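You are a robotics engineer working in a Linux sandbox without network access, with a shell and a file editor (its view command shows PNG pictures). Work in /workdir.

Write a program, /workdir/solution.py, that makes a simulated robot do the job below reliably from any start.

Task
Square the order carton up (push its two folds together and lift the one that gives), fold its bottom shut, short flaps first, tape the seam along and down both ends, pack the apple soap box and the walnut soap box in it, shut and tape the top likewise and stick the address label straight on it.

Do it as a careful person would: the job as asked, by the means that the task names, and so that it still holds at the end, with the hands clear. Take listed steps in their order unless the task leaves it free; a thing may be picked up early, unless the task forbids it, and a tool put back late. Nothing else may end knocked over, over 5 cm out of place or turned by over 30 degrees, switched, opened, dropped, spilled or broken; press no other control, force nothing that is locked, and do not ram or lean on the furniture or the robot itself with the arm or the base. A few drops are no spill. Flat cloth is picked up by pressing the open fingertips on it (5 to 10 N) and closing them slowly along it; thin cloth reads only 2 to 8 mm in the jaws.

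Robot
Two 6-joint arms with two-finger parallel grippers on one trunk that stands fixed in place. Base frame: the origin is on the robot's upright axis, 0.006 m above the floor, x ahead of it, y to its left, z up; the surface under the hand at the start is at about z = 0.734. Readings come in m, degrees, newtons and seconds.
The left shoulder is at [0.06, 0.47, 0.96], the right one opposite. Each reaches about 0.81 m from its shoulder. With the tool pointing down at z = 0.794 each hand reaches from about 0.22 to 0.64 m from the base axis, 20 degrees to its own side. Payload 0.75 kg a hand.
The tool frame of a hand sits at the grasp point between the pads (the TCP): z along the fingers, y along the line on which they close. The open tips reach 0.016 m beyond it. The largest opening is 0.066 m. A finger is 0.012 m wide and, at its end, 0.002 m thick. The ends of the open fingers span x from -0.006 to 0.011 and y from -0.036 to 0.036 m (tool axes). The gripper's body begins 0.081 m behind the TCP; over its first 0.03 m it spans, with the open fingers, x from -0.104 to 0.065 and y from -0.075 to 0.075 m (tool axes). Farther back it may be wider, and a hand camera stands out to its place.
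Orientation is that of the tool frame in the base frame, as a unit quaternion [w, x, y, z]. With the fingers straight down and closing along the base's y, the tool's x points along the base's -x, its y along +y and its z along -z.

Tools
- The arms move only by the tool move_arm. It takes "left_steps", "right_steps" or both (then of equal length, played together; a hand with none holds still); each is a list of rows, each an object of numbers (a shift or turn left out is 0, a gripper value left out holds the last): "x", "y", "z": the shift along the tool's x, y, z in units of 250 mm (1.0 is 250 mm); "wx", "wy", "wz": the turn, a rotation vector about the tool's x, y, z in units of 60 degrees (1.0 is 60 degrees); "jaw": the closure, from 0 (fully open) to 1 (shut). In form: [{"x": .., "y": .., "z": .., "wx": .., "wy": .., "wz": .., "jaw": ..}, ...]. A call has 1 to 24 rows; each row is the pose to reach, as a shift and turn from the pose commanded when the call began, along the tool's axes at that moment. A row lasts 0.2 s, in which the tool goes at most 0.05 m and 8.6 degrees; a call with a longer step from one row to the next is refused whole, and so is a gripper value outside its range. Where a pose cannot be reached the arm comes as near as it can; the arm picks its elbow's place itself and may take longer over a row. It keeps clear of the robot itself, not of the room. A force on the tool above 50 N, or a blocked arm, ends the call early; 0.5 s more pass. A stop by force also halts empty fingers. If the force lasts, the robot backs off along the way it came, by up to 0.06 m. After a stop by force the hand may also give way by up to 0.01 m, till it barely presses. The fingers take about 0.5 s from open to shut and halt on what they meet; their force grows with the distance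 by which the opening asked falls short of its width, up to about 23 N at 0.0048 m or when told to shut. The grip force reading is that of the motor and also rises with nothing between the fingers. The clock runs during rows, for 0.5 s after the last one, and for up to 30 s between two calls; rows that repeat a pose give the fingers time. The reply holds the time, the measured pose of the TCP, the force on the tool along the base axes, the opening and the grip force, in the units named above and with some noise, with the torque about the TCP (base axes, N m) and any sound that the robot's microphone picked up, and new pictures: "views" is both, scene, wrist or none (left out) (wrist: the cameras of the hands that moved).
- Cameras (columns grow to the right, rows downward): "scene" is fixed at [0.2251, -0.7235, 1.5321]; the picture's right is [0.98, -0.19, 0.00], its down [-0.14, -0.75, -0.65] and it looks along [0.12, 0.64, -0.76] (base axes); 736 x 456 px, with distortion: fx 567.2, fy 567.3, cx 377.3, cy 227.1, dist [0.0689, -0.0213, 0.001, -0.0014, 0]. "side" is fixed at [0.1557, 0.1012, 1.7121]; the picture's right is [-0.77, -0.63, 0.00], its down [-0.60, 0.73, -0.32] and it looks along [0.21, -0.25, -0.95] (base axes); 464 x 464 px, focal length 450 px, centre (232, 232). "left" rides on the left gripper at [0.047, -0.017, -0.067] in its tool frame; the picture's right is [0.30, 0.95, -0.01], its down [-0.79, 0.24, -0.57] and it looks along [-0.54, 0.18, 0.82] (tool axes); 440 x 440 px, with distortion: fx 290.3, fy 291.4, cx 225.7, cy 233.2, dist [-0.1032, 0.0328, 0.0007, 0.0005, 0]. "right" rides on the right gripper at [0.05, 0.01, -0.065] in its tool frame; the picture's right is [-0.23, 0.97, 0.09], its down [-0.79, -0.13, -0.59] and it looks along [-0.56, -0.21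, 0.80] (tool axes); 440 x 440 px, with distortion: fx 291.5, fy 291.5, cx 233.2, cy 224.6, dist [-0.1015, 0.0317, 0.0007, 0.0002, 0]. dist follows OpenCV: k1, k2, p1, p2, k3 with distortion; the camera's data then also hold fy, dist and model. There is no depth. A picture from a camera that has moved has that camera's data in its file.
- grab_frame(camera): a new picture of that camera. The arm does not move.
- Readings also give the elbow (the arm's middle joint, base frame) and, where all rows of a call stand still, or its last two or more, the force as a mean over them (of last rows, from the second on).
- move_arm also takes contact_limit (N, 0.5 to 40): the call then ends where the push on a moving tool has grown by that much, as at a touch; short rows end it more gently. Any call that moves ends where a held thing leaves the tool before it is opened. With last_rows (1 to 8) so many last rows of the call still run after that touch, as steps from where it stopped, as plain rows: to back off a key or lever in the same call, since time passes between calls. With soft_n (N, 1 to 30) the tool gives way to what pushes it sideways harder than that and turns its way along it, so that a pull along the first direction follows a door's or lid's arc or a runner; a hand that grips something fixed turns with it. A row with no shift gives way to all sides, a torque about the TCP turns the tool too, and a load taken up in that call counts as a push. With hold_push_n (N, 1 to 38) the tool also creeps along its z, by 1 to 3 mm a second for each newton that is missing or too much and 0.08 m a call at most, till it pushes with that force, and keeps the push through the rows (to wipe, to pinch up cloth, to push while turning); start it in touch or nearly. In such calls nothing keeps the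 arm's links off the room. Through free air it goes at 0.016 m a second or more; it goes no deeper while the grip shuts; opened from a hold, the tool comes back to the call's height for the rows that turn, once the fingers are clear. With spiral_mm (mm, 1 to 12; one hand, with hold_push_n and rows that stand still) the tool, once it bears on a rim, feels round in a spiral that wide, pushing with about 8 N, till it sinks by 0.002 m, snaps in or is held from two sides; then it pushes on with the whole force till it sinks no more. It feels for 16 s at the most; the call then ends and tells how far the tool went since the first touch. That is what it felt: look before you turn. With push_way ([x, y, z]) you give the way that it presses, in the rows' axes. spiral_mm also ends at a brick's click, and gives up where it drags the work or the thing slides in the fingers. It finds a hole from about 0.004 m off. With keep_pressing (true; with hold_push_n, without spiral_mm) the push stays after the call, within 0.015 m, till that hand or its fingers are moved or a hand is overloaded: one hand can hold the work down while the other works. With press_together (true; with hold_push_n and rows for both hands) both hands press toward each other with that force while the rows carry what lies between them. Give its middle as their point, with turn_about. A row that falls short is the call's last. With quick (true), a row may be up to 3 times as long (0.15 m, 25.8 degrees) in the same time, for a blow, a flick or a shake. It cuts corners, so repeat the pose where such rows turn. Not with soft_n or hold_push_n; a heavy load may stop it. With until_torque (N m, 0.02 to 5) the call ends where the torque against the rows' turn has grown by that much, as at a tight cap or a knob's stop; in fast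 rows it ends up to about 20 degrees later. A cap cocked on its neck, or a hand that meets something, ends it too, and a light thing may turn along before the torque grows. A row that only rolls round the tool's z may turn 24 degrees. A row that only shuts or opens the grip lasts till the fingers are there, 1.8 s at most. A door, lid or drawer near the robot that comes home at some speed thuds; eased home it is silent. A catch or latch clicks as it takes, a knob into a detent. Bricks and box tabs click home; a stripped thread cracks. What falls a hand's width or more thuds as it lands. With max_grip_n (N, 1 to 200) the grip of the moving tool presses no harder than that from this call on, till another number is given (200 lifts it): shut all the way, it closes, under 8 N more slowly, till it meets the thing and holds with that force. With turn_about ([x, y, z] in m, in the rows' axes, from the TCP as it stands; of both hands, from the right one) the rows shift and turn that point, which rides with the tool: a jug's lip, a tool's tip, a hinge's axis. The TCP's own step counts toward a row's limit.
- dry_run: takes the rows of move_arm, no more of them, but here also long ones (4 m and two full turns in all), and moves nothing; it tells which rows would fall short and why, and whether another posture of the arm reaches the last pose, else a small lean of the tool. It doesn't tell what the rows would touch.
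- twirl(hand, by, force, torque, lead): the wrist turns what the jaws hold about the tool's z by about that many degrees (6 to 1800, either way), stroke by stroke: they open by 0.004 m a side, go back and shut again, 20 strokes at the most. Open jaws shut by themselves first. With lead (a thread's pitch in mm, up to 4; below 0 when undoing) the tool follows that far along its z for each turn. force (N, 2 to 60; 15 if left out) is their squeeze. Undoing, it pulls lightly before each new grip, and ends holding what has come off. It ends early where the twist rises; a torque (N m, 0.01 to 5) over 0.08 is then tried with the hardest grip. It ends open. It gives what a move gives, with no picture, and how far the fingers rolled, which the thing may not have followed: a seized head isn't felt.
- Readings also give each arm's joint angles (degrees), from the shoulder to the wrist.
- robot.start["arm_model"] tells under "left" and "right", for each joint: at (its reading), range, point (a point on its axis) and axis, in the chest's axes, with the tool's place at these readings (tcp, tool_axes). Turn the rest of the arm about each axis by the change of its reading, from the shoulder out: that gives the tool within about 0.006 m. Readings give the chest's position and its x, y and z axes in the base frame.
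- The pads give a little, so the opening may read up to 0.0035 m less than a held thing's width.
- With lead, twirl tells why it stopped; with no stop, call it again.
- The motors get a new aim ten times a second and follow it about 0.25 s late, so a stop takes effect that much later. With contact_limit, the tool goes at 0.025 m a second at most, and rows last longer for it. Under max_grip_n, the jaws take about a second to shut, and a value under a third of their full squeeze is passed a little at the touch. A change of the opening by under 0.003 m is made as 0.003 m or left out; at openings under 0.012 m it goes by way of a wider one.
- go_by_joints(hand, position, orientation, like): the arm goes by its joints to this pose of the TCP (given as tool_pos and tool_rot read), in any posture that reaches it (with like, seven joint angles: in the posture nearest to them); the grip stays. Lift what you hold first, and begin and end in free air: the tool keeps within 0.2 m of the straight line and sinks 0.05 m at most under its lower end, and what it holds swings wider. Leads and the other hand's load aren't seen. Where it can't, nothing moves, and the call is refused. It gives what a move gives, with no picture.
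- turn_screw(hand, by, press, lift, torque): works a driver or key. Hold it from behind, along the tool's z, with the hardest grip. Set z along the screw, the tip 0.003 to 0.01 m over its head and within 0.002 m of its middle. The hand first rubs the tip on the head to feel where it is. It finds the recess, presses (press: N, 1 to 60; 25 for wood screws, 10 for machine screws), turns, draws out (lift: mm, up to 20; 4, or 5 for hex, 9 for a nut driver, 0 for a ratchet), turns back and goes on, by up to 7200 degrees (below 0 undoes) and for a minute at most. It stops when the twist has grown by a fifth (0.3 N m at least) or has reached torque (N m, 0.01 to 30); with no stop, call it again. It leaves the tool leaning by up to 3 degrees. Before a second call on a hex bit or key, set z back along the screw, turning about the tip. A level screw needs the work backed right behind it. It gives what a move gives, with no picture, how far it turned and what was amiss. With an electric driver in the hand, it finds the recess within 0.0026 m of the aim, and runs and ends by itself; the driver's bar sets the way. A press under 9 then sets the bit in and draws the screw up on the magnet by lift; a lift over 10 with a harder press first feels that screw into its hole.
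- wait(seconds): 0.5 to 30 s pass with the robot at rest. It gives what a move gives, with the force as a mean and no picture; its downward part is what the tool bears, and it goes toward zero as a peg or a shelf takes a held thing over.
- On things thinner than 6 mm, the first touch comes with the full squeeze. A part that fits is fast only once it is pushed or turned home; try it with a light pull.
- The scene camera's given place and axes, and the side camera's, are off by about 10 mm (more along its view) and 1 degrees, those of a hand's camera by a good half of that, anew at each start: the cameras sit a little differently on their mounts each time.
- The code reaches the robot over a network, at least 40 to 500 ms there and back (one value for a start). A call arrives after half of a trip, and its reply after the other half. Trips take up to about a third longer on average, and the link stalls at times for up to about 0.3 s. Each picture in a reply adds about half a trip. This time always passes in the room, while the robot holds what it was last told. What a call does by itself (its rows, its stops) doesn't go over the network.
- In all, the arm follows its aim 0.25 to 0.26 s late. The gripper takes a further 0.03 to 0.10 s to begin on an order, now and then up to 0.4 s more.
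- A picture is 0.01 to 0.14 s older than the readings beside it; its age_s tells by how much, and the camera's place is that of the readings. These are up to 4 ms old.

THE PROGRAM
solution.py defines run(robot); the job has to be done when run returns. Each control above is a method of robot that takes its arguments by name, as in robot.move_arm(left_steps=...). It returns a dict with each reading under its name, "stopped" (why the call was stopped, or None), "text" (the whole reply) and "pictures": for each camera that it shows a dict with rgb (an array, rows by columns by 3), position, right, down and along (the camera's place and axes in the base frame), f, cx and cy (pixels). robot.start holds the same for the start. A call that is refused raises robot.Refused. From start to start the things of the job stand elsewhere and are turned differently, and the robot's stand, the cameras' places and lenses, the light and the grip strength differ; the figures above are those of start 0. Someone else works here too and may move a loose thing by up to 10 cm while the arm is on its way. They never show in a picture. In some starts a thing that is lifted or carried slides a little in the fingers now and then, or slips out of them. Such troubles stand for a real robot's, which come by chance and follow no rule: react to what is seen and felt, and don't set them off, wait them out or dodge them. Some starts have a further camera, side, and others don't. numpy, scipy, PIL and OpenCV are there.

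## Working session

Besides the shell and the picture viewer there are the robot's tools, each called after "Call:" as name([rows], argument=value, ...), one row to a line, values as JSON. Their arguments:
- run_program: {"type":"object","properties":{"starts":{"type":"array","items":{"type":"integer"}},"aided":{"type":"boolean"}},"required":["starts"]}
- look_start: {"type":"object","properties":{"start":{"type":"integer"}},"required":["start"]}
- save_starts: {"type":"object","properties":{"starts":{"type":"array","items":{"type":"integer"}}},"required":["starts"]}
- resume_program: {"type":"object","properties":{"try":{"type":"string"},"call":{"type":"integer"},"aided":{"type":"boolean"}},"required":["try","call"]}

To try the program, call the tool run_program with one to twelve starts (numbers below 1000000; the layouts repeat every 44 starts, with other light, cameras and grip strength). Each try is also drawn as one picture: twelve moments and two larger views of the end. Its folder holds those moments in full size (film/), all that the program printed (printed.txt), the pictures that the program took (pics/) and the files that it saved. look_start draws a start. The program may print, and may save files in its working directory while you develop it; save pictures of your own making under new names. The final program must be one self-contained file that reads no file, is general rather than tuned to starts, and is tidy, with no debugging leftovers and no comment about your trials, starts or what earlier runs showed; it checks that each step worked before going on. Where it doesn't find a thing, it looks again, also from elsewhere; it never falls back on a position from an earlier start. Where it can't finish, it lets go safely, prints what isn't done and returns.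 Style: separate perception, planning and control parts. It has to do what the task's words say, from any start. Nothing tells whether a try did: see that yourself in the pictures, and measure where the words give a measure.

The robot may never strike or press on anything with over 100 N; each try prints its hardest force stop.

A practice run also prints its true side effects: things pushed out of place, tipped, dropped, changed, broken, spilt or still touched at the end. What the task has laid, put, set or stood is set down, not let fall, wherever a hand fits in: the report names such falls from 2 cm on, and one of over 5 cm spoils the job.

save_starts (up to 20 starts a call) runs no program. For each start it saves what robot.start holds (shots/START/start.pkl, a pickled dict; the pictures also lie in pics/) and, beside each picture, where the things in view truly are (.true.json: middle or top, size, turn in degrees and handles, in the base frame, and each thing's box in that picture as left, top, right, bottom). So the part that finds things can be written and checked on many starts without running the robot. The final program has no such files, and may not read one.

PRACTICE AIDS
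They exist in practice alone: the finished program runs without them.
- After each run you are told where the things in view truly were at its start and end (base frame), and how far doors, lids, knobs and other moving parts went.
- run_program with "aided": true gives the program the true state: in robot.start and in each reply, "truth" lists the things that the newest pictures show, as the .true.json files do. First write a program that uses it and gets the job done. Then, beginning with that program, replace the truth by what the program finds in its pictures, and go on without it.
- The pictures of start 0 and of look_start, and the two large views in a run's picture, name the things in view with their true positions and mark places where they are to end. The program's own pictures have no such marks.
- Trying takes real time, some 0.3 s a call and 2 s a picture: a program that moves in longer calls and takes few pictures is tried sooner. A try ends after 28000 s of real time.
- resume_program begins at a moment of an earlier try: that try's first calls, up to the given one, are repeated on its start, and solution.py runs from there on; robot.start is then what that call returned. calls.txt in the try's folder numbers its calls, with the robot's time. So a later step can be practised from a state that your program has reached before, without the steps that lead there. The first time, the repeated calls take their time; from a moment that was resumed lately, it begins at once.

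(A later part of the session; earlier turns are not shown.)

View /workdir/pics/m.png

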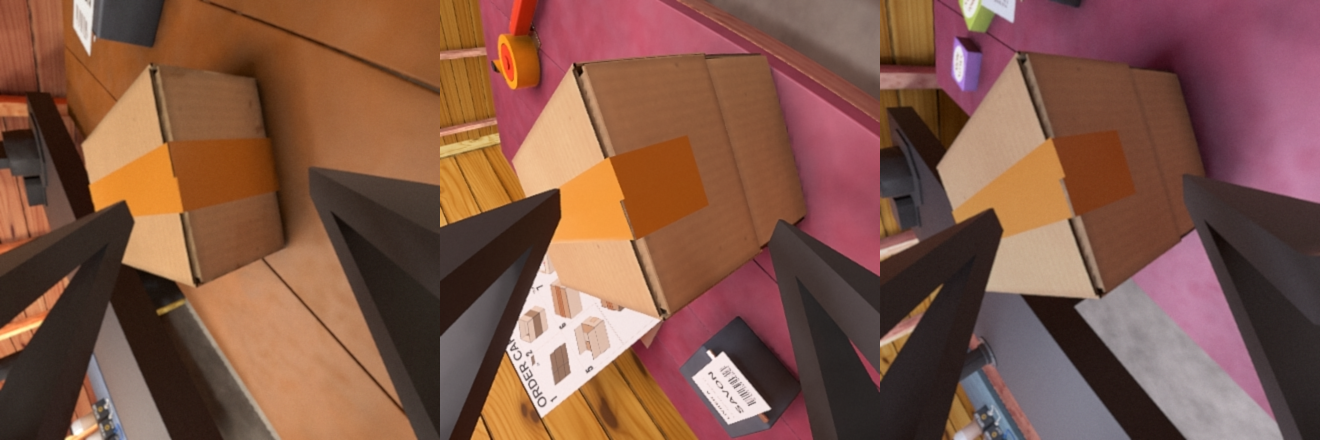

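View /workdir/runs/139_start3330/film.png

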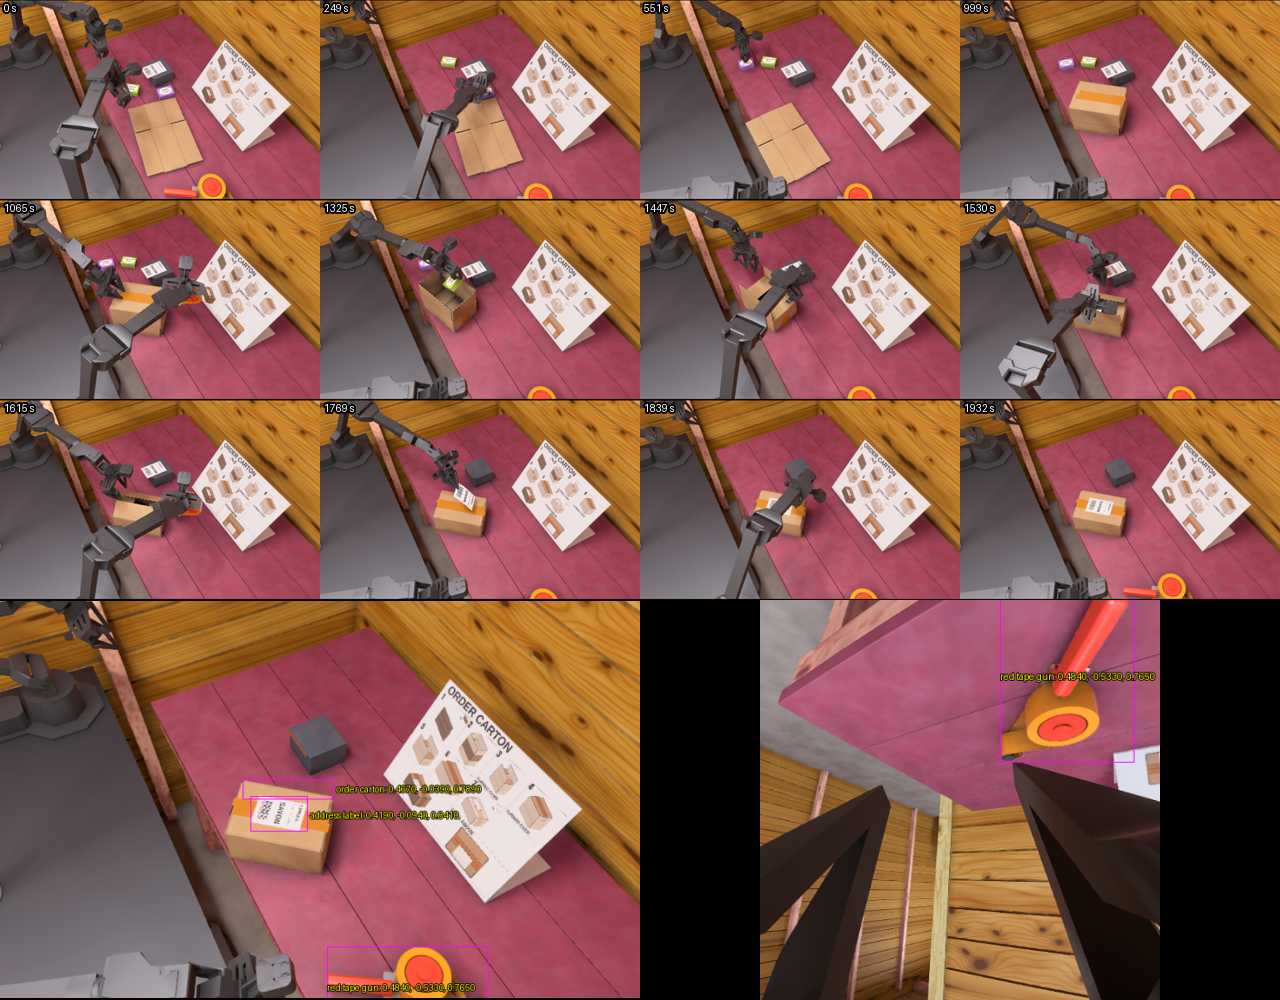

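Call:
run_program(starts=[4402,4407,4412,4417,4422,4427,4432,4437,4442])

```text
start 4402: the program ran to its end; ended at 1424 s after 680 calls; force stops 0; side effects: none; picture: runs/140_start4402/film.png
truly, at the start (base frame, m): order carton middle [0.387, -0.109, 0.741], turned -83.0 degrees; apple soap box middle [0.309, 0.267, 0.754], turned -171.0 degrees; order carton inside top [0.343, -0.114, 0.817], turned -83.0 degrees; walnut soap box middle [0.249, 0.131, 0.754], turned 173.0 degrees; address label middle [0.539, 0.149, 0.814], turned -124.0 degrees; order carton left wall middle [0.383, -0.074, 0.747], turned to 2.0 degrees (shut 90.0, open 0.0); order carton left bottom flap middle [0.298, -0.085, 0.747], turned to 0.0 degrees (shut 90.0, open 0.0); order carton front bottom flap middle [0.299, -0.12, 0.741], turned to 0.0 degrees (shut 90.0, open 0.0); order carton left top flap middle [0.467, -0.063, 0.747], turned to 0.0 degrees (shut 90.0, open 0.0); order carton front top flap middle [0.475, -0.097, 0.741], turned to 0.0 degrees (shut 90.0, open 0.0); order carton back wall middle [0.406, -0.257, 0.75], turned to 178.0 degrees (shut 90.0, open 0.0); order carton back bottom flap middle [0.318, -0.269, 0.75], turned to 0.0 degrees (shut 90.0, open 0.0); order carton back top flap middle [0.494, -0.246, 0.75], turned to 0.0 degrees (shut 90.0, open 0.0); order carton right wall middle [0.411, -0.292, 0.743], turned to 2.0 degrees (shut 90.0, open 0.0); label feeder middle [0.56, 0.135, 0.776], turned -124.0 degrees; carton leaflet middle [0.713, -0.238, 0.872], turned -86.0 degrees
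truly, at the end (base frame, m): order carton middle [0.462, -0.036, 0.791], turned -41.0 degrees; address label middle [0.409, -0.094, 0.844], turned -132.0 degrees; red tape gun middle [0.415, -0.476, 0.768], turned -32.0 degrees
truly, parts that move: order carton left wall turns from 90 (shut) to 0 (open) degrees: 2 at the start, 2 to 135 on the way, 87.5 at the end; order carton left bottom flap turns from 90 (shut) to 0 (open) degrees: 0 at the start, 0 to 155.3 on the way, 89.9 at the end; order carton front bottom flap turns from 90 (shut) to 0 (open) degrees: 0 at the start, 0 to 90.4 on the way, 90 at the end; order carton left top flap turns from 90 (shut) to 0 (open) degrees: 0 at the start, 0 to 155.3 on the way, 92.2 at the end; order carton front top flap turns from 90 (shut) to 0 (open) degrees: 0 at the start, 0 to 90.4 on the way, 90.4 at the end; order carton back wall turns from 90 (shut) to 0 (open) degrees: 178 at the start, 45 to 178 on the way, 92.5 at the end; order carton back bottom flap turns from 90 (shut) to 0 (open) degrees: 0 at the start, 0 to 90.4 on the way, 90 at the end; order carton back top flap turns from 90 (shut) to 0 (open) degrees: 0 at the start, -0.2 to 90.5 on the way, 90.4 at the end
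The carton is packed, taped and labelled.

start 4407: the program ran to its end; ended at 1355 s after 742 calls; force stops 0; side effects: none; picture: runs/140_start4407/film.png
truly, at the start (base frame, m): order carton middle [0.35, -0.126, 0.75], turned -96.0 degrees; apple soap box middle [0.344, 0.073, 0.763], turned 140.0 degrees; order carton inside top [0.306, -0.121, 0.826], turned -96.0 degrees; walnut soap box middle [0.335, 0.181, 0.763], turned 104.0 degrees; address label middle [0.511, 0.066, 0.823], turned -55.0 degrees; label feeder middle [0.532, 0.081, 0.785], turned -55.0 degrees; order carton left wall middle [0.354, -0.091, 0.756], turned to 2.0 degrees (shut 90.0, open 0.0); order carton left bottom flap middle [0.269, -0.082, 0.756], turned to 0.0 degrees (shut 90.0, open 0.0); order carton front bottom flap middle [0.262, -0.116, 0.75], turned to 0.0 degrees (shut 90.0, open 0.0); order carton left top flap middle [0.438, -0.1, 0.756], turned to 0.0 degrees (shut 90.0, open 0.0); order carton front top flap middle [0.438, -0.135, 0.75], turned to 0.0 degrees (shut 90.0, open 0.0); order carton back wall middle [0.334, -0.275, 0.759], turned to 178.0 degrees (shut 90.0, open 0.0); order carton back bottom flap middle [0.246, -0.265, 0.759], turned to 0.0 degrees (shut 90.0, open 0.0); order carton back top flap middle [0.422, -0.284, 0.759], turned to 0.0 degrees (shut 90.0, open 0.0); order carton right wall middle [0.33, -0.31, 0.752], turned to 2.0 degrees (shut 90.0, open 0.0); order carton right bottom flap middle [0.246, -0.3, 0.752], turned to -0.0 degrees (shut 90.0, open 0.0)
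truly, at the end (base frame, m): order carton middle [0.421, -0.072, 0.8], turned -41.0 degrees; address label middle [0.369, -0.131, 0.853], turned -134.0 degrees; red tape gun middle [0.501, -0.535, 0.777], turned 11.0 degrees; order carton back wall middle [0.324, -0.192, 0.8], turned to 91.7 degrees (shut 90.0, open 0.0); order carton back top flap middle [0.349, -0.163, 0.851], turned to 90.5 degrees (shut 90.0, open 0.0)
truly, parts that move: order carton left wall turns from 90 (shut) to 0 (open) degrees: 2 at the start, 2 to 134.1 on the way, 88.3 at the end; order carton left bottom flap turns from 90 (shut) to 0 (open) degrees: 0 at the start, 0 to 155.6 on the way, 89.9 at the end; order carton front bottom flap turns from 90 (shut) to 0 (open) degrees: 0 at the start, 0 to 90.5 on the way, 90.2 at the end; order carton left top flap turns from 90 (shut) to 0 (open) degrees: 0 at the start, 0 to 155.9 on the way, 92.9 at the end; order carton front top flap turns from 90 (shut) to 0 (open) degrees: 0 at the start, -0.2 to 90.5 on the way, 90.4 at the end; order carton back wall turns from 90 (shut) to 0 (open) degrees: 178 at the start, 45.9 to 178 on the way, 91.7 at the end; order carton back bottom flap turns from 90 (shut) to 0 (open) degrees: 0 at the start, 0 to 90.5 on the way, 90.2 at the end; order carton back top flap turns from 90 (shut) to 0 (open) degrees: 0 at the start, 0 to 90.7 on the way, 90.5 at the end
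Trouble: stopped in row 15 (right hand): the held thing left the tool; the commanded pose is now the measured one
The carton is packed, taped and labelled.

start 4412: the program ran to its end; ended at 1268 s after 715 calls; force stops 0; side effects: none; picture: runs/140_start4412/film.png
truly, at the start (base frame, m): order carton middle [0.419, -0.273, 0.732], turned -76.0 degrees; apple soap box middle [0.407, 0.004, 0.745], turned 90.0 degrees; order carton inside top [0.376, -0.283, 0.808], turned -76.0 degrees; walnut soap box middle [0.506, 0.127, 0.745], turned -142.0 degrees; address label middle [0.602, 0.031, 0.805], turned -81.0 degrees; order carton back wall middle [0.455, -0.418, 0.741], turned to 178.0 degrees (shut 90.0, open 0.0); order carton back top flap middle [0.541, -0.397, 0.741], turned to 0.0 degrees (shut 90.0, open 0.0); order carton right wall middle [0.464, -0.452, 0.734], turned to 2.0 degrees (shut 90.0, open 0.0); order carton back bottom flap middle [0.369, -0.439, 0.741], turned to 0.0 degrees (shut 90.0, open 0.0); order carton left wall middle [0.411, -0.238, 0.738], turned to 2.0 degrees (shut 90.0, open 0.0); order carton front top flap middle [0.505, -0.251, 0.732], turned to 0.0 degrees (shut 90.0, open 0.0); order carton right top flap middle [0.546, -0.432, 0.734], turned to -0.0 degrees (shut 90.0, open 0.0); order carton left top flap middle [0.493, -0.218, 0.738], turned to 0.0 degrees (shut 90.0, open 0.0); order carton front bottom flap middle [0.333, -0.294, 0.732], turned to 0.0 degrees (shut 90.0, open 0.0); order carton right bottom flap middle [0.381, -0.473, 0.734], turned to -0.0 degrees (shut 90.0, open 0.0); order carton left bottom flap middle [0.328, -0.259, 0.738], turned to 0.0 degrees (shut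 90.0, open 0.0)
truly, at the end (base frame, m): order carton middle [0.462, -0.033, 0.782], turned -40.0 degrees; address label middle [0.405, -0.087, 0.835], turned -130.0 degrees; red tape gun middle [0.433, -0.603, 0.759], turned -28.0 degrees
truly, parts that move: order carton back wall turns from 90 (shut) to 0 (open) degrees: 178 at the start, 45 to 178 on the way, 92.6 at the end; order carton back top flap turns from 90 (shut) to 0 (open) degrees: 0 at the start, -0.9 to 90.5 on the way, 90.4 at the end; order carton right wall turns from 90 (shut) to 0 (open) degrees: 2 at the start, 2 to 135 on the way, 87.4 at the end; order carton back bottom flap turns from 90 (shut) to 0 (open) degrees: 0 at the start, 0 to 90.4 on the way, 90 at the end; order carton left wall turns from 90 (shut) to 0 (open) degrees: 2 at the start, 2 to 135 on the way, 87.4 at the end; order carton front top flap turns from 90 (shut) to 0 (open) degrees: 0 at the start, -0.3 to 90.4 on the way, 90.3 at the end; order carton right top flap turns from 90 (shut) to 0 (open) degrees: -0 at the start, -0 to 155.9 on the way, 93.9 at the end; order carton left top flap turns from 90 (shut) to 0 (open) degrees: 0 at the start, 0 to 155.4 on the way, 92 at the end
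The carton is packed, taped and labelled.

start 4417: the program ran to its end; ended at 1511 s after 646 calls; force stops 0; side effects: none; picture: runs/140_start4417/film.png
truly, at the start (base frame, m): order carton middle [0.428, -0.178, 0.739], turned -93.0 degrees; apple soap box middle [0.444, -0.004, 0.752], turned -174.0 degrees; order carton inside top [0.383, -0.176, 0.815], turned -93.0 degrees; walnut soap box middle [0.404, 0.181, 0.752], turned -25.0 degrees; address label middle [0.583, 0.079, 0.812], turned -94.0 degrees; order carton left bottom flap middle [0.345, -0.139, 0.745], turned to 0.0 degrees (shut 90.0, open 0.0); order carton front bottom flap middle [0.339, -0.174, 0.739], turned to 0.0 degrees (shut 90.0, open 0.0); order carton left wall middle [0.429, -0.143, 0.745], turned to 2.0 degrees (shut 90.0, open 0.0); label feeder middle [0.609, 0.077, 0.774], turned -94.0 degrees; order carton back bottom flap middle [0.333, -0.324, 0.748], turned to 0.0 degrees (shut 90.0, open 0.0); order carton back wall middle [0.421, -0.328, 0.748], turned to 178.0 degrees (shut 90.0, open 0.0); order carton left top flap middle [0.514, -0.147, 0.745], turned to 0.0 degrees (shut 90.0, open 0.0); order carton right bottom flap middle [0.335, -0.359, 0.741], turned to -0.0 degrees (shut 90.0, open 0.0); order carton front top flap middle [0.517, -0.182, 0.739], turned to 0.0 degrees (shut 90.0, open 0.0); order carton right wall middle [0.42, -0.363, 0.741], turned to 2.0 degrees (shut 90.0, open 0.0); order carton back top flap middle [0.51, -0.332, 0.748], turned to 0.0 degrees (shut 90.0, open 0.0)
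truly, at the end (base frame, m): order carton middle [0.467, -0.042, 0.789], turned -41.0 degrees; address label middle [0.413, -0.099, 0.841], turned -132.0 degrees; red tape gun middle [0.446, -0.571, 0.766], turned -30.0 degrees
truly, parts that move: order carton left bottom flap turns from 90 (shut) to 0 (open) degrees: 0 at the start, 0 to 156 on the way, 89.9 at the end; order carton front bottom flap turns from 90 (shut) to 0 (open) degrees: 0 at the start, 0 to 90.6 on the way, 90.2 at the end; order carton left wall turns from 90 (shut) to 0 (open) degrees: 2 at the start, 2 to 135 on the way, 88.9 at the end; order carton back bottom flap turns from 90 (shut) to 0 (open) degrees: 0 at the start, 0 to 90.6 on the way, 90 at the end; order carton back wall turns from 90 (shut) to 0 (open) degrees: 178 at the start, 45 to 178 on the way, 91.1 at the end; order carton left top flap turns from 90 (shut) to 0 (open) degrees: 0 at the start, 0 to 155.7 on the way, 94.5 at the end; order carton right bottom flap turns from 90 (shut) to 0 (open) degrees: -0 at the start, -0 to 156.1 on the way, 89.7 at the end; order carton front top flap turns from 90 (shut) to 0 (open) degrees: 0 at the start, -0.4 to 90.6 on the way, 90.5 at the end
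The carton is packed, taped and labelled.

start 4422: the program ran to its end; ended at 1340 s after 738 calls; force stops 0; side effects: none; picture: runs/140_start4422/film.png
truly, at the start (base frame, m): order carton middle [0.409, -0.08, 0.745], turned -82.0 degrees; apple soap box middle [0.371, 0.185, 0.758], turned -46.0 degrees; order carton inside top [0.364, -0.086, 0.821], turned -82.0 degrees; walnut soap box middle [0.38, 0.32, 0.758], turned -165.0 degrees; address label middle [0.55, 0.186, 0.818], turned -93.0 degrees; order carton left bottom flap middle [0.319, -0.058, 0.751], turned to 0.0 degrees (shut 90.0, open 0.0); order carton front bottom flap middle [0.321, -0.093, 0.745], turned to 0.0 degrees (shut 90.0, open 0.0); order carton left wall middle [0.404, -0.045, 0.751], turned to 2.0 degrees (shut 90.0, open 0.0); order carton back bottom flap middle [0.342, -0.241, 0.754], turned to 0.0 degrees (shut 90.0, open 0.0); order carton back wall middle [0.43, -0.228, 0.754], turned to 178.0 degrees (shut 90.0, open 0.0); order carton left top flap middle [0.488, -0.033, 0.751], turned to 0.0 degrees (shut 90.0, open 0.0); order carton right bottom flap middle [0.351, -0.275, 0.747], turned to -0.0 degrees (shut 90.0, open 0.0); order carton front top flap middle [0.497, -0.067, 0.745], turned to 0.0 degrees (shut 90.0, open 0.0); order carton right wall middle [0.435, -0.263, 0.747], turned to 2.0 degrees (shut 90.0, open 0.0); label feeder middle [0.576, 0.184, 0.78], turned -93.0 degrees; order carton back top flap middle [0.518, -0.216, 0.754], turned to 0.0 degrees (shut 90.0, open 0.0)
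truly, at the end (base frame, m): order carton middle [0.465, -0.035, 0.795], turned -39.0 degrees; address label middle [0.42, -0.093, 0.848], turned -128.0 degrees; red tape gun middle [0.419, -0.465, 0.772], turned 54.0 degrees
truly, parts that move: order carton left bottom flap turns from 90 (shut) to 0 (open) degrees: 0 at the start, 0 to 155.7 on the way, 89.9 at the end; order carton front bottom flap turns from 90 (shut) to 0 (open) degrees: 0 at the start, 0 to 90.4 on the way, 90 at the end; order carton left wall turns from 90 (shut) to 0 (open) degrees: 2 at the start, 2 to 135 on the way, 87.4 at the end; order carton back bottom flap turns from 90 (shut) to 0 (open) degrees: 0 at the start, 0 to 90.4 on the way, 90.2 at the end; order carton back wall turns from 90 (shut) to 0 (open) degrees: 178 at the start, 45 to 178 on the way, 92.6 at the end; order carton left top flap turns from 90 (shut) to 0 (open) degrees: 0 at the start, 0 to 155.8 on the way, 91.9 at the end; order carton right bottom flap turns from 90 (shut) to 0 (open) degrees: -0 at the start, -0 to 156.4 on the way, 89.9 at the end; order carton front top flap turns from 90 (shut) to 0 (open) degrees: 0 at the start, -2.3 to 90.4 on the way, 90.4 at the end
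Trouble: the tape doesn't run off in one piece
The carton is packed, taped and labelled.

start 4427: the program ran to its end; ended at 1307 s after 689 calls; force stops 0; side effects: none; picture: runs/140_start4427/film.png
truly, at the start (base frame, m): order carton middle [0.406, -0.143, 0.74], turned -91.0 degrees; apple soap box middle [0.396, 0.011, 0.753], turned 171.0 degrees; order carton inside top [0.362, -0.142, 0.817], turned -91.0 degrees; walnut soap box middle [0.364, 0.227, 0.753], turned 32.0 degrees; address label middle [0.504, 0.135, 0.814], turned -88.0 degrees; order carton left bottom flap middle [0.322, -0.107, 0.747], turned to 0.0 degrees (shut 90.0, open 0.0); order carton front bottom flap middle [0.318, -0.142, 0.74], turned to 0.0 degrees (shut 90.0, open 0.0); order carton left wall middle [0.407, -0.108, 0.747], turned to 2.0 degrees (shut 90.0, open 0.0); order carton back bottom flap middle [0.316, -0.292, 0.749], turned to 0.0 degrees (shut 90.0, open 0.0); order carton back wall middle [0.405, -0.293, 0.749], turned to 178.0 degrees (shut 90.0, open 0.0); order carton left top flap middle [0.492, -0.108, 0.747], turned to 0.0 degrees (shut 90.0, open 0.0); order carton front top flap middle [0.495, -0.144, 0.74], turned to 0.0 degrees (shut 90.0, open 0.0); order carton right bottom flap middle [0.32, -0.327, 0.743], turned to -0.0 degrees (shut 90.0, open 0.0); order carton right wall middle [0.405, -0.328, 0.743], turned to 2.0 degrees (shut 90.0, open 0.0); order carton back top flap middle [0.494, -0.293, 0.749], turned to 0.0 degrees (shut 90.0, open 0.0); label feeder middle [0.53, 0.136, 0.776], turned -88.0 degrees
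truly, at the end (base frame, m): address label middle [0.407, -0.102, 0.843], turned -129.0 degrees; red tape gun middle [0.432, -0.507, 0.767], turned 33.0 degrees
truly, parts that move: order carton left bottom flap turns from 90 (shut) to 0 (open) degrees: 0 at the start, 0 to 156.1 on the way, 89.9 at the end; order carton front bottom flap turns from 90 (shut) to 0 (open) degrees: 0 at the start, 0 to 90.4 on the way, 90.1 at the end; order carton left wall turns from 90 (shut) to 0 (open) degrees: 2 at the start, 2 to 135 on the way, 87.4 at the end; order carton back bottom flap turns from 90 (shut) to 0 (open) degrees: 0 at the start, 0 to 90.4 on the way, 90 at the end; order carton back wall turns from 90 (shut) to 0 (open) degrees: 178 at the start, 45 to 178 on the way, 92.6 at the end; order carton left top flap turns from 90 (shut) to 0 (open) degrees: 0 at the start, 0 to 155.6 on the way, 92.1 at the end; order carton front top flap turns from 90 (shut) to 0 (open) degrees: 0 at the start, -2.7 to 90.4 on the way, 90.4 at the end; order carton right bottom flap turns from 90 (shut) to 0 (open) degrees: -0 at the start, -0 to 155.9 on the way, 89.7 at the end
The carton is packed, taped and labelled.

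start 4432: the program ran to its end; ended at 1458 s after 692 calls; force stops 0; side effects: none; picture: runs/140_start4432/film.png
truly, at the start (base frame, m): order carton middle [0.339, -0.109, 0.739], turned -74.0 degrees; apple soap box middle [0.267, 0.215, 0.752], turned 17.0 degrees; order carton inside top [0.297, -0.121, 0.816], turned -74.0 degrees; walnut soap box middle [0.315, 0.056, 0.752], turned -66.0 degrees; address label middle [0.404, 0.227, 0.812], turned -60.0 degrees; label feeder middle [0.427, 0.241, 0.775], turned -60.0 degrees; order carton left bottom flap middle [0.248, -0.099, 0.745], turned to 0.0 degrees (shut 90.0, open 0.0); order carton left wall middle [0.33, -0.075, 0.745], turned to 2.0 degrees (shut 90.0, open 0.0); order carton front bottom flap middle [0.254, -0.133, 0.739], turned to 0.0 degrees (shut 90.0, open 0.0); order carton left top flap middle [0.412, -0.052, 0.745], turned to 0.0 degrees (shut 90.0, open 0.0); order carton front top flap middle [0.425, -0.085, 0.739], turned to 0.0 degrees (shut 90.0, open 0.0); order carton back bottom flap middle [0.295, -0.278, 0.748], turned to 0.0 degrees (shut 90.0, open 0.0); order carton back wall middle [0.381, -0.253, 0.748], turned to 178.0 degrees (shut 90.0, open 0.0); order carton right bottom flap middle [0.308, -0.31, 0.741], turned to -0.0 degrees (shut 90.0, open 0.0); order carton right wall middle [0.39, -0.287, 0.741], turned to 2.0 degrees (shut 90.0, open 0.0); order carton back top flap middle [0.466, -0.229, 0.748], turned to 0.0 degrees (shut 90.0, open 0.0)
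truly, at the end (base frame, m): order carton middle [0.464, -0.046, 0.789], turned -39.0 degrees; address label middle [0.41, -0.103, 0.842], turned -129.0 degrees; label feeder middle [0.427, 0.24, 0.775], turned -60.0 degrees; red tape gun middle [0.477, -0.548, 0.766], turned 3.0 degrees
truly, parts that move: order carton left bottom flap turns from 90 (shut) to 0 (open) degrees: 0 at the start, 0 to 156.5 on the way, 89.9 at the end; order carton left wall turns from 90 (shut) to 0 (open) degrees: 2 at the start, 2 to 135 on the way, 87.8 at the end; order carton front bottom flap turns from 90 (shut) to 0 (open) degrees: 0 at the start, 0 to 90.5 on the way, 90.1 at the end; order carton left top flap turns from 90 (shut) to 0 (open) degrees: 0 at the start, 0 to 156 on the way, 92.4 at the end; order carton front top flap turns from 90 (shut) to 0 (open) degrees: 0 at the start, -0.9 to 90.4 on the way, 90.3 at the end; order carton back bottom flap turns from 90 (shut) to 0 (open) degrees: 0 at the start, 0 to 90.4 on the way, 90 at the end; order carton back wall turns from 90 (shut) to 0 (open) degrees: 178 at the start, 45 to 178 on the way, 92.2 at the end; order carton right bottom flap turns from 90 (shut) to 0 (open) degrees: -0 at the start, -0 to 155.8 on the way, 89.8 at the end
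The carton is packed, taped and labelled.

start 4437: the program ran to its end; ended at 1289 s after 682 calls; force stops 0; side effects: none; picture: runs/140_start4437/film.png
truly, at the start (base frame, m): order carton middle [0.399, -0.072, 0.746], turned -81.0 degrees; apple soap box middle [0.257, 0.317, 0.76], turned -96.0 degrees; order carton inside top [0.355, -0.08, 0.823], turned -81.0 degrees; walnut soap box middle [0.368, 0.15, 0.76], turned 61.0 degrees; address label middle [0.504, 0.252, 0.82], turned -81.0 degrees; order carton left bottom flap middle [0.31, -0.051, 0.753], turned to 0.0 degrees (shut 90.0, open 0.0); order carton left wall middle [0.394, -0.038, 0.753], turned to 2.0 degrees (shut 90.0, open 0.0); order carton front bottom flap middle [0.312, -0.087, 0.746], turned to 0.0 degrees (shut 90.0, open 0.0); order carton left top flap middle [0.478, -0.024, 0.753], turned to 0.0 degrees (shut 90.0, open 0.0); order carton front top flap middle [0.487, -0.058, 0.746], turned to 0.0 degrees (shut 90.0, open 0.0); label feeder middle [0.53, 0.256, 0.782], turned -81.0 degrees; order carton back bottom flap middle [0.336, -0.235, 0.756], turned to 0.0 degrees (shut 90.0, open 0.0); order carton back wall middle [0.423, -0.22, 0.756], turned to 178.0 degrees (shut 90.0, open 0.0); order carton back top flap middle [0.511, -0.206, 0.756], turned to 0.0 degrees (shut 90.0, open 0.0); order carton right bottom flap middle [0.345, -0.269, 0.749], turned to -0.0 degrees (shut 90.0, open 0.0); order carton right wall middle [0.429, -0.255, 0.749], turned to 2.0 degrees (shut 90.0, open 0.0)
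truly, at the end (base frame, m): order carton middle [0.464, -0.041, 0.797], turned -41.0 degrees; address label middle [0.409, -0.096, 0.849], turned -130.0 degrees; red tape gun middle [0.429, -0.474, 0.774], turned 75.0 degrees; label feeder middle [0.53, 0.256, 0.782], turned -81.0 degrees
truly, parts that move: order carton left bottom flap turns from 90 (shut) to 0 (open) degrees: 0 at the start, 0 to 155.2 on the way, 89.9 at the end; order carton left wall turns from 90 (shut) to 0 (open) degrees: 2 at the start, 2 to 135 on the way, 88.3 at the end; order carton front bottom flap turns from 90 (shut) to 0 (open) degrees: 0 at the start, 0 to 90.5 on the way, 90 at the end; order carton left top flap turns from 90 (shut) to 0 (open) degrees: 0 at the start, 0 to 156.2 on the way, 92.6 at the end; order carton front top flap turns from 90 (shut) to 0 (open) degrees: 0 at the start, -0.5 to 90.5 on the way, 90.4 at the end; order carton back bottom flap turns from 90 (shut) to 0 (open) degrees: 0 at the start, 0 to 90.4 on the way, 90.2 at the end; order carton back wall turns from 90 (shut) to 0 (open) degrees: 178 at the start, 45 to 178 on the way, 91.7 at the end; order carton back top flap turns from 90 (shut) to 0 (open) degrees: 0 at the start, -0.5 to 90.6 on the way, 90.5 at the end
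The carton is packed, taped and labelled.

start 4442: the program ran to its end; ended at 1659 s after 811 calls; force stops 0; side effects: none; picture: runs/140_start4442/film.png
truly, at the start (base frame, m): apple soap box middle [0.31, -0.003, 0.746], turned 72.0 degrees; order carton inside top [0.442, -0.115, 0.809], turned -105.0 degrees; walnut soap box middle [0.331, 0.144, 0.746], turned -160.0 degrees; address label middle [0.433, 0.126, 0.806], turned -86.0 degrees; order carton back bottom flap middle [0.36, -0.248, 0.742], turned to 0.0 degrees (shut 90.0, open 0.0); order carton front bottom flap middle [0.399, -0.103, 0.732], turned to 0.0 degrees (shut 90.0, open 0.0); order carton left bottom flap middle [0.412, -0.07, 0.739], turned to 0.0 degrees (shut 90.0, open 0.0); order carton back wall middle [0.446, -0.271, 0.742], turned to 178.0 degrees (shut 90.0, open 0.0); order carton right bottom flap middle [0.355, -0.283, 0.735], turned to -0.0 degrees (shut 90.0, open 0.0); order carton left wall middle [0.494, -0.092, 0.739], turned to 2.0 degrees (shut 90.0, open 0.0); order carton right wall middle [0.437, -0.305, 0.735], turned to 2.0 degrees (shut 90.0, open 0.0); order carton back top flap middle [0.532, -0.294, 0.742], turned to 0.0 degrees (shut 90.0, open 0.0); order carton front top flap middle [0.571, -0.15, 0.732], turned to 0.0 degrees (shut 90.0, open 0.0); order carton left top flap middle [0.576, -0.115, 0.739], turned to 0.0 degrees (shut 90.0, open 0.0); order carton right top flap middle [0.519, -0.327, 0.735], turned to -0.0 degrees (shut 90.0, open 0.0); label feeder middle [0.459, 0.127, 0.768], turned -86.0 degrees
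truly, at the end (base frame, m): order carton middle [0.458, -0.048, 0.783], turned -40.0 degrees; address label middle [0.408, -0.106, 0.835], turned -131.0 degrees; red tape gun middle [0.369, -0.569, 0.76], turned 44.0 degrees
truly, parts that move: order carton back bottom flap turns from 90 (shut) to 0 (open) degrees: 0 at the start, 0 to 90.5 on the way, 90.1 at the end; order carton front bottom flap turns from 90 (shut) to 0 (open) degrees: 0 at the start, 0 to 90.4 on the way, 90.1 at the end; order carton left bottom flap turns from 90 (shut) to 0 (open) degrees: 0 at the start, 0 to 155.6 on the way, 89.8 at the end; order carton back wall turns from 90 (shut) to 0 (open) degrees: 178 at the start, 45 to 178 on the way, 92.6 at the end; order carton right bottom flap turns from 90 (shut) to 0 (open) degrees: -0 at the start, -0 to 156.1 on the way, 89.7 at the end; order carton left wall turns from 90 (shut) to 0 (open) degrees: 2 at the start, 2 to 135 on the way, 87.4 at the end; order carton right wall turns from 90 (shut) to 0 (open) degrees: 2 at the start, 2 to 135 on the way, 87.4 at the end; order carton back top flap turns from 90 (shut) to 0 (open) degrees: 0 at the start, -0.1 to 90.4 on the way, 90.4 at the end
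The carton is packed, taped and labelled.
```

```bash
cd /workdir; python dev/proof.py 140 4402 4407 4412 4417 4422; cp pics/m.png pics/m1.png; python dev/proof.py 140 4427 4432 4437 4442
```

```text
4432 ['366_left.png', '371_right.png', '448_left.png', '477_left.png', '508_right.png', '650_left.png', '654_right.png', '683_right.png', '703_right.png', '725_right.png']
4442 ['444_left.png', '449_right.png', '468_right.png', '564_left.png', '585_left.png', '708_left.png', '757_left.png', '761_right.png', '784_right.png', '802_right.png', '821_right.png']
```

View /workdir/pics/m1.png

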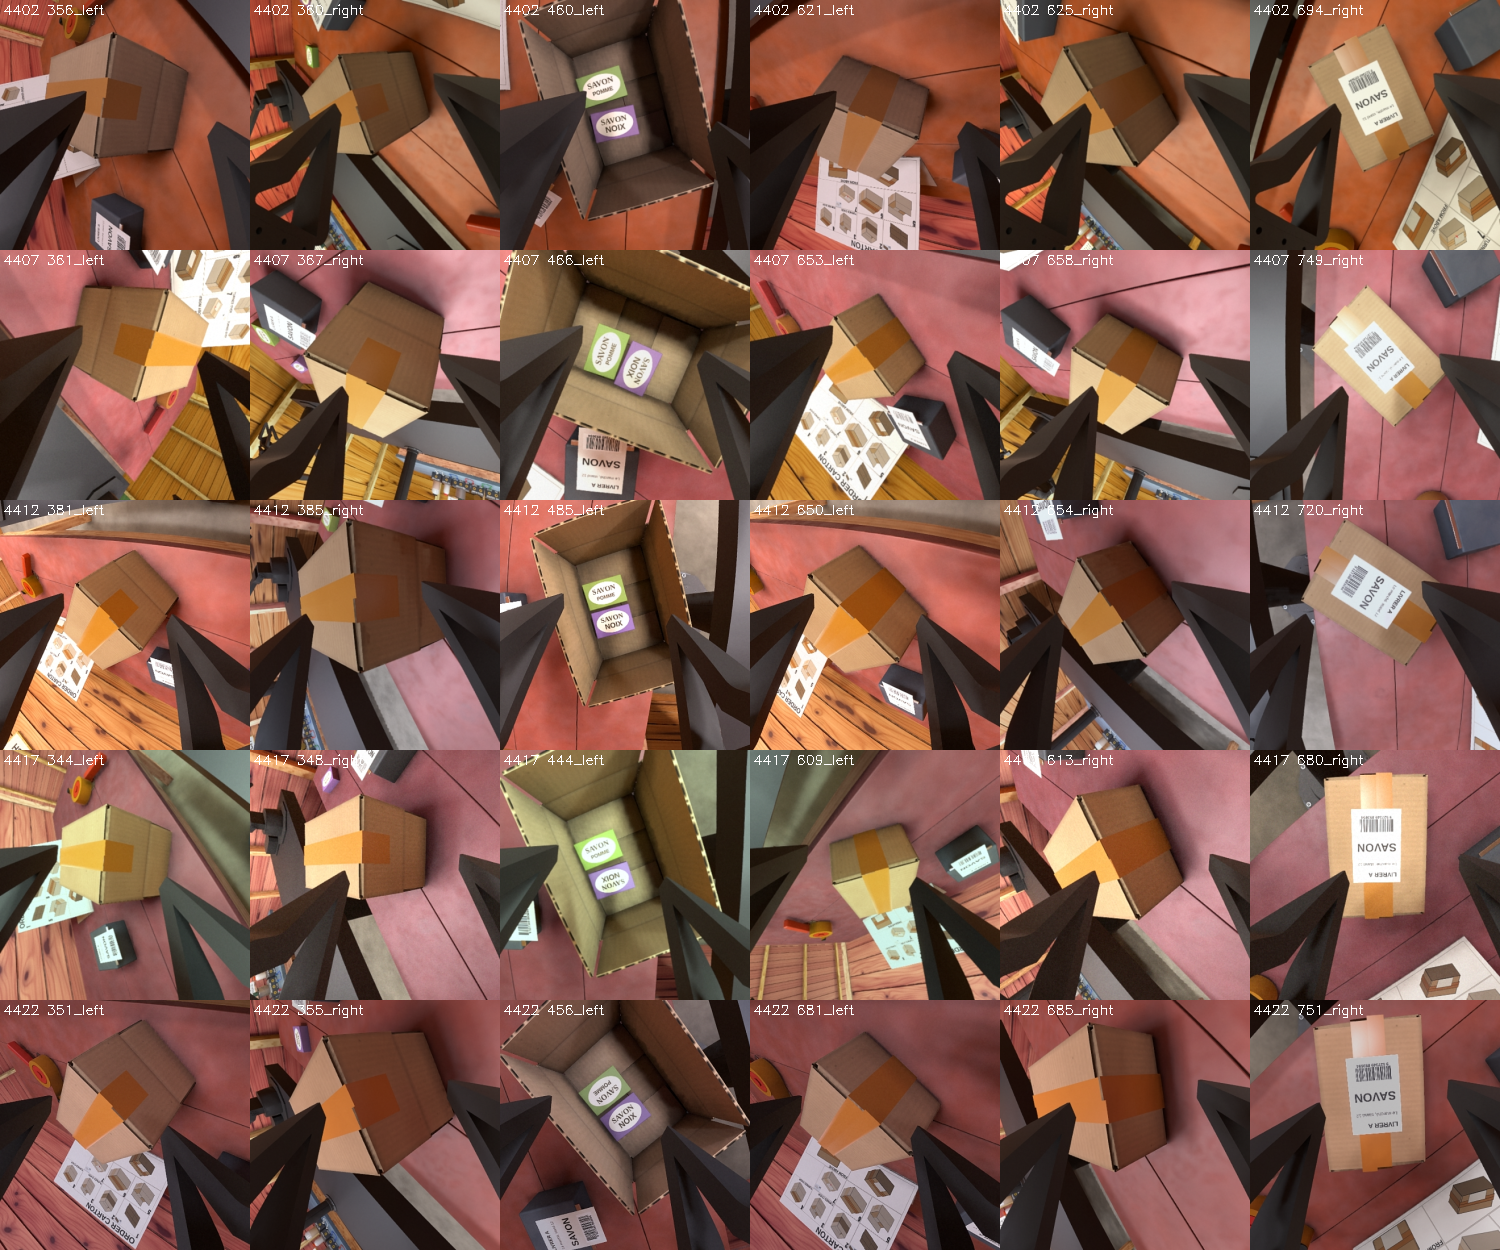

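View /workdir/pics/m.png

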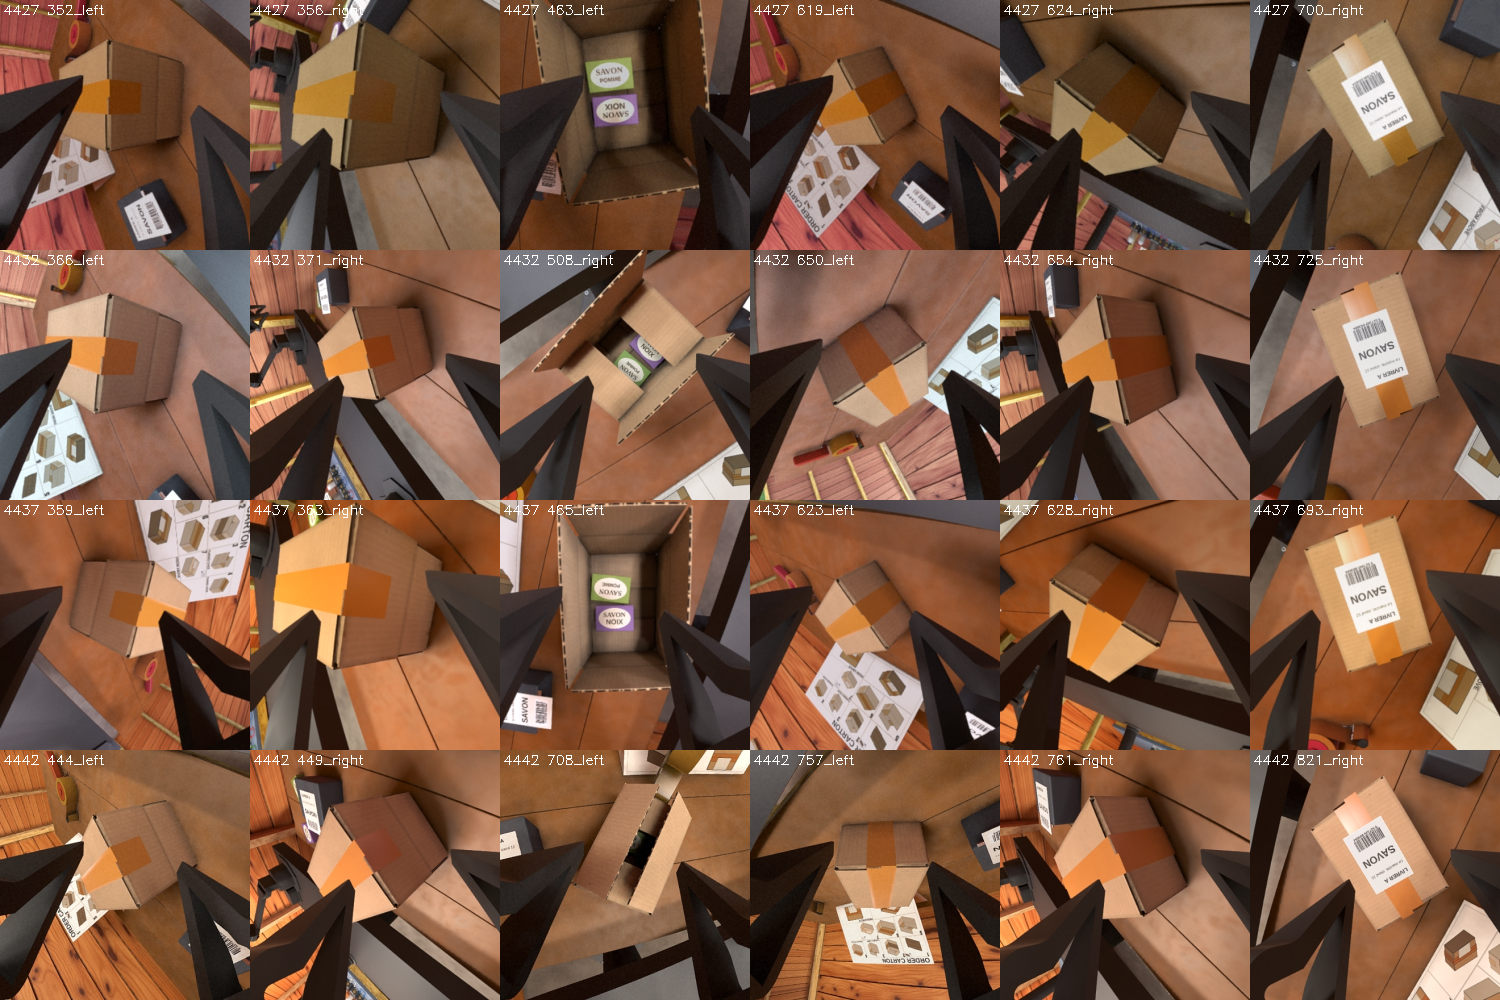

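```bash
cd /workdir && head -3 runs/140_start4407/calls.txt | cut -c1-200; grep -n -i "stop\|left the" runs/140_start4407/calls.txt | cut -c1-200 | head; ls runs/140_start4407 runs/140_start4407/film; python - <<'EOF'
import cv2,numpy as np
F=['140_start4442/pics/585_left','140_start4422/pics/681_left','140_start4422/pics/685_right']
cv2.imwrite('pics/m.png',np.hstack([cv2.imread('runs/'+f+'.png') for f in F]))
EOF
```

```text
1 1.7 s go_by_joints
2 2.6 s go_by_joints
3 6.0 s move_arm
runs/140_start4407:
calls.txt
film
film.png
pics
printed.txt
solution.py

runs/140_start4407/film:
00_0s.png
01_194s.png
02_378s.png
03_566s.png
04_752s.png
05_931s.png
06_995s.png
07_1041s.png
08_1161s.png
09_1234s.png
10_1326s.png
11_1355s.png
```

View /workdir/pics/m.png

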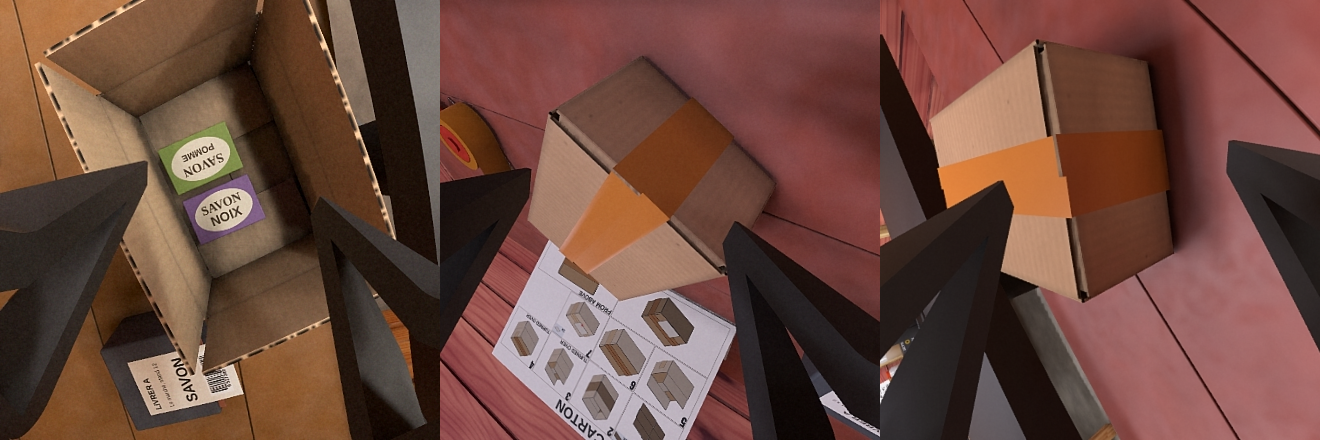

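View /workdir/runs/140_start4407/film.png

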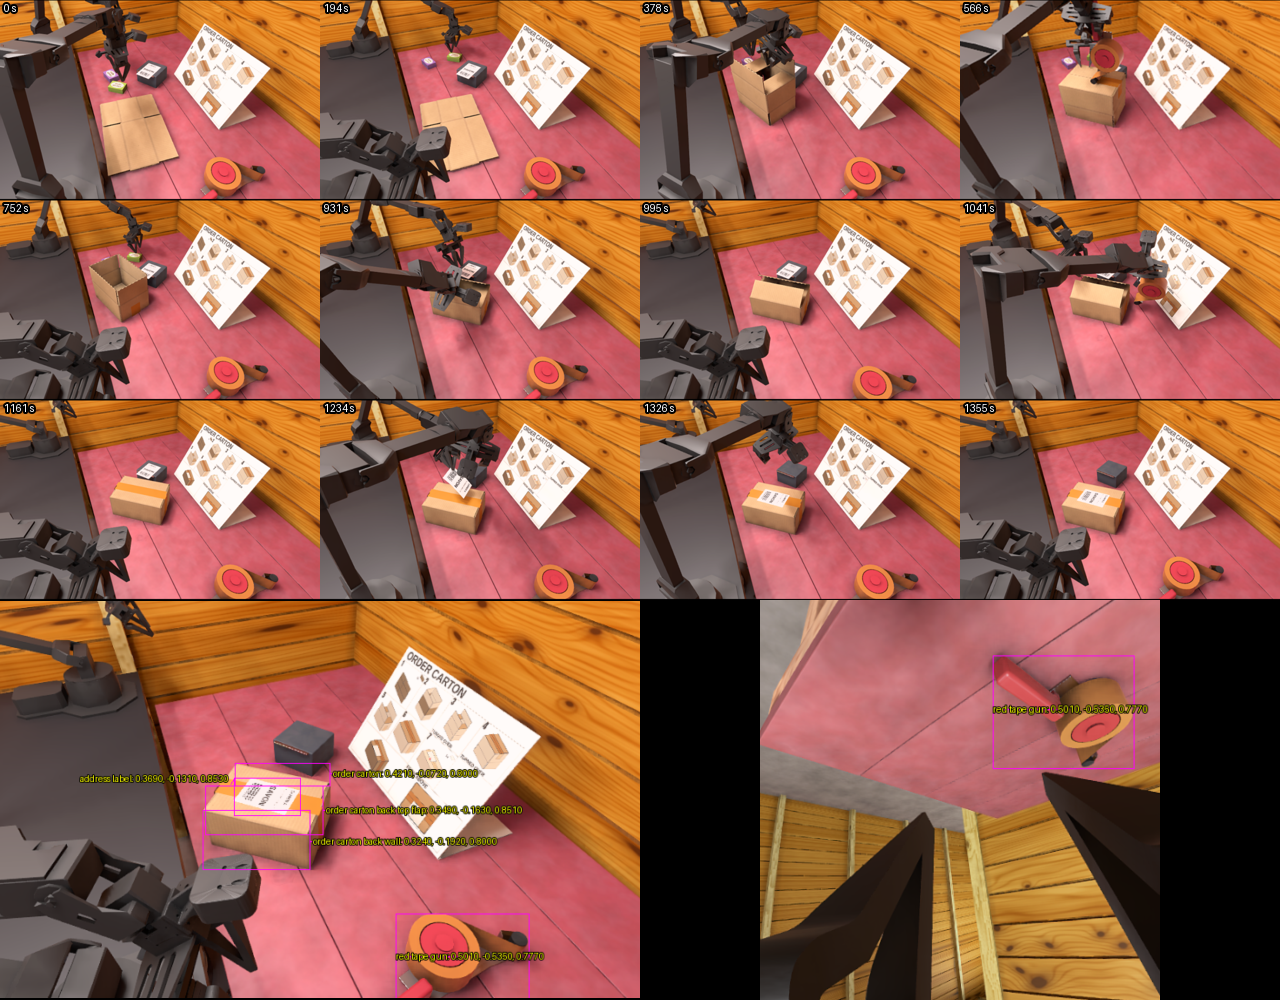

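```bash
cd /workdir && md5sum solution.py runs/139_start3300/solution.py runs/140_start4442/solution.py && grep -cE '#D$|pickle|open\(|truth' solution.py
```

```text
05d0263a322a2496daac5c18129a09a3  solution.py
05d0263a322a2496daac5c18129a09a3  runs/139_start3300/solution.py
05d0263a322a2496daac5c18129a09a3  runs/140_start4442/solution.py
1
```

```bash
cd /workdir && grep -nE '#D$|pickle|open\(|truth' solution.py; md5sum solution.py
```

```text
1871:    def in_the_open(soap):
05d0263a322a2496daac5c18129a09a3  solution.py
```

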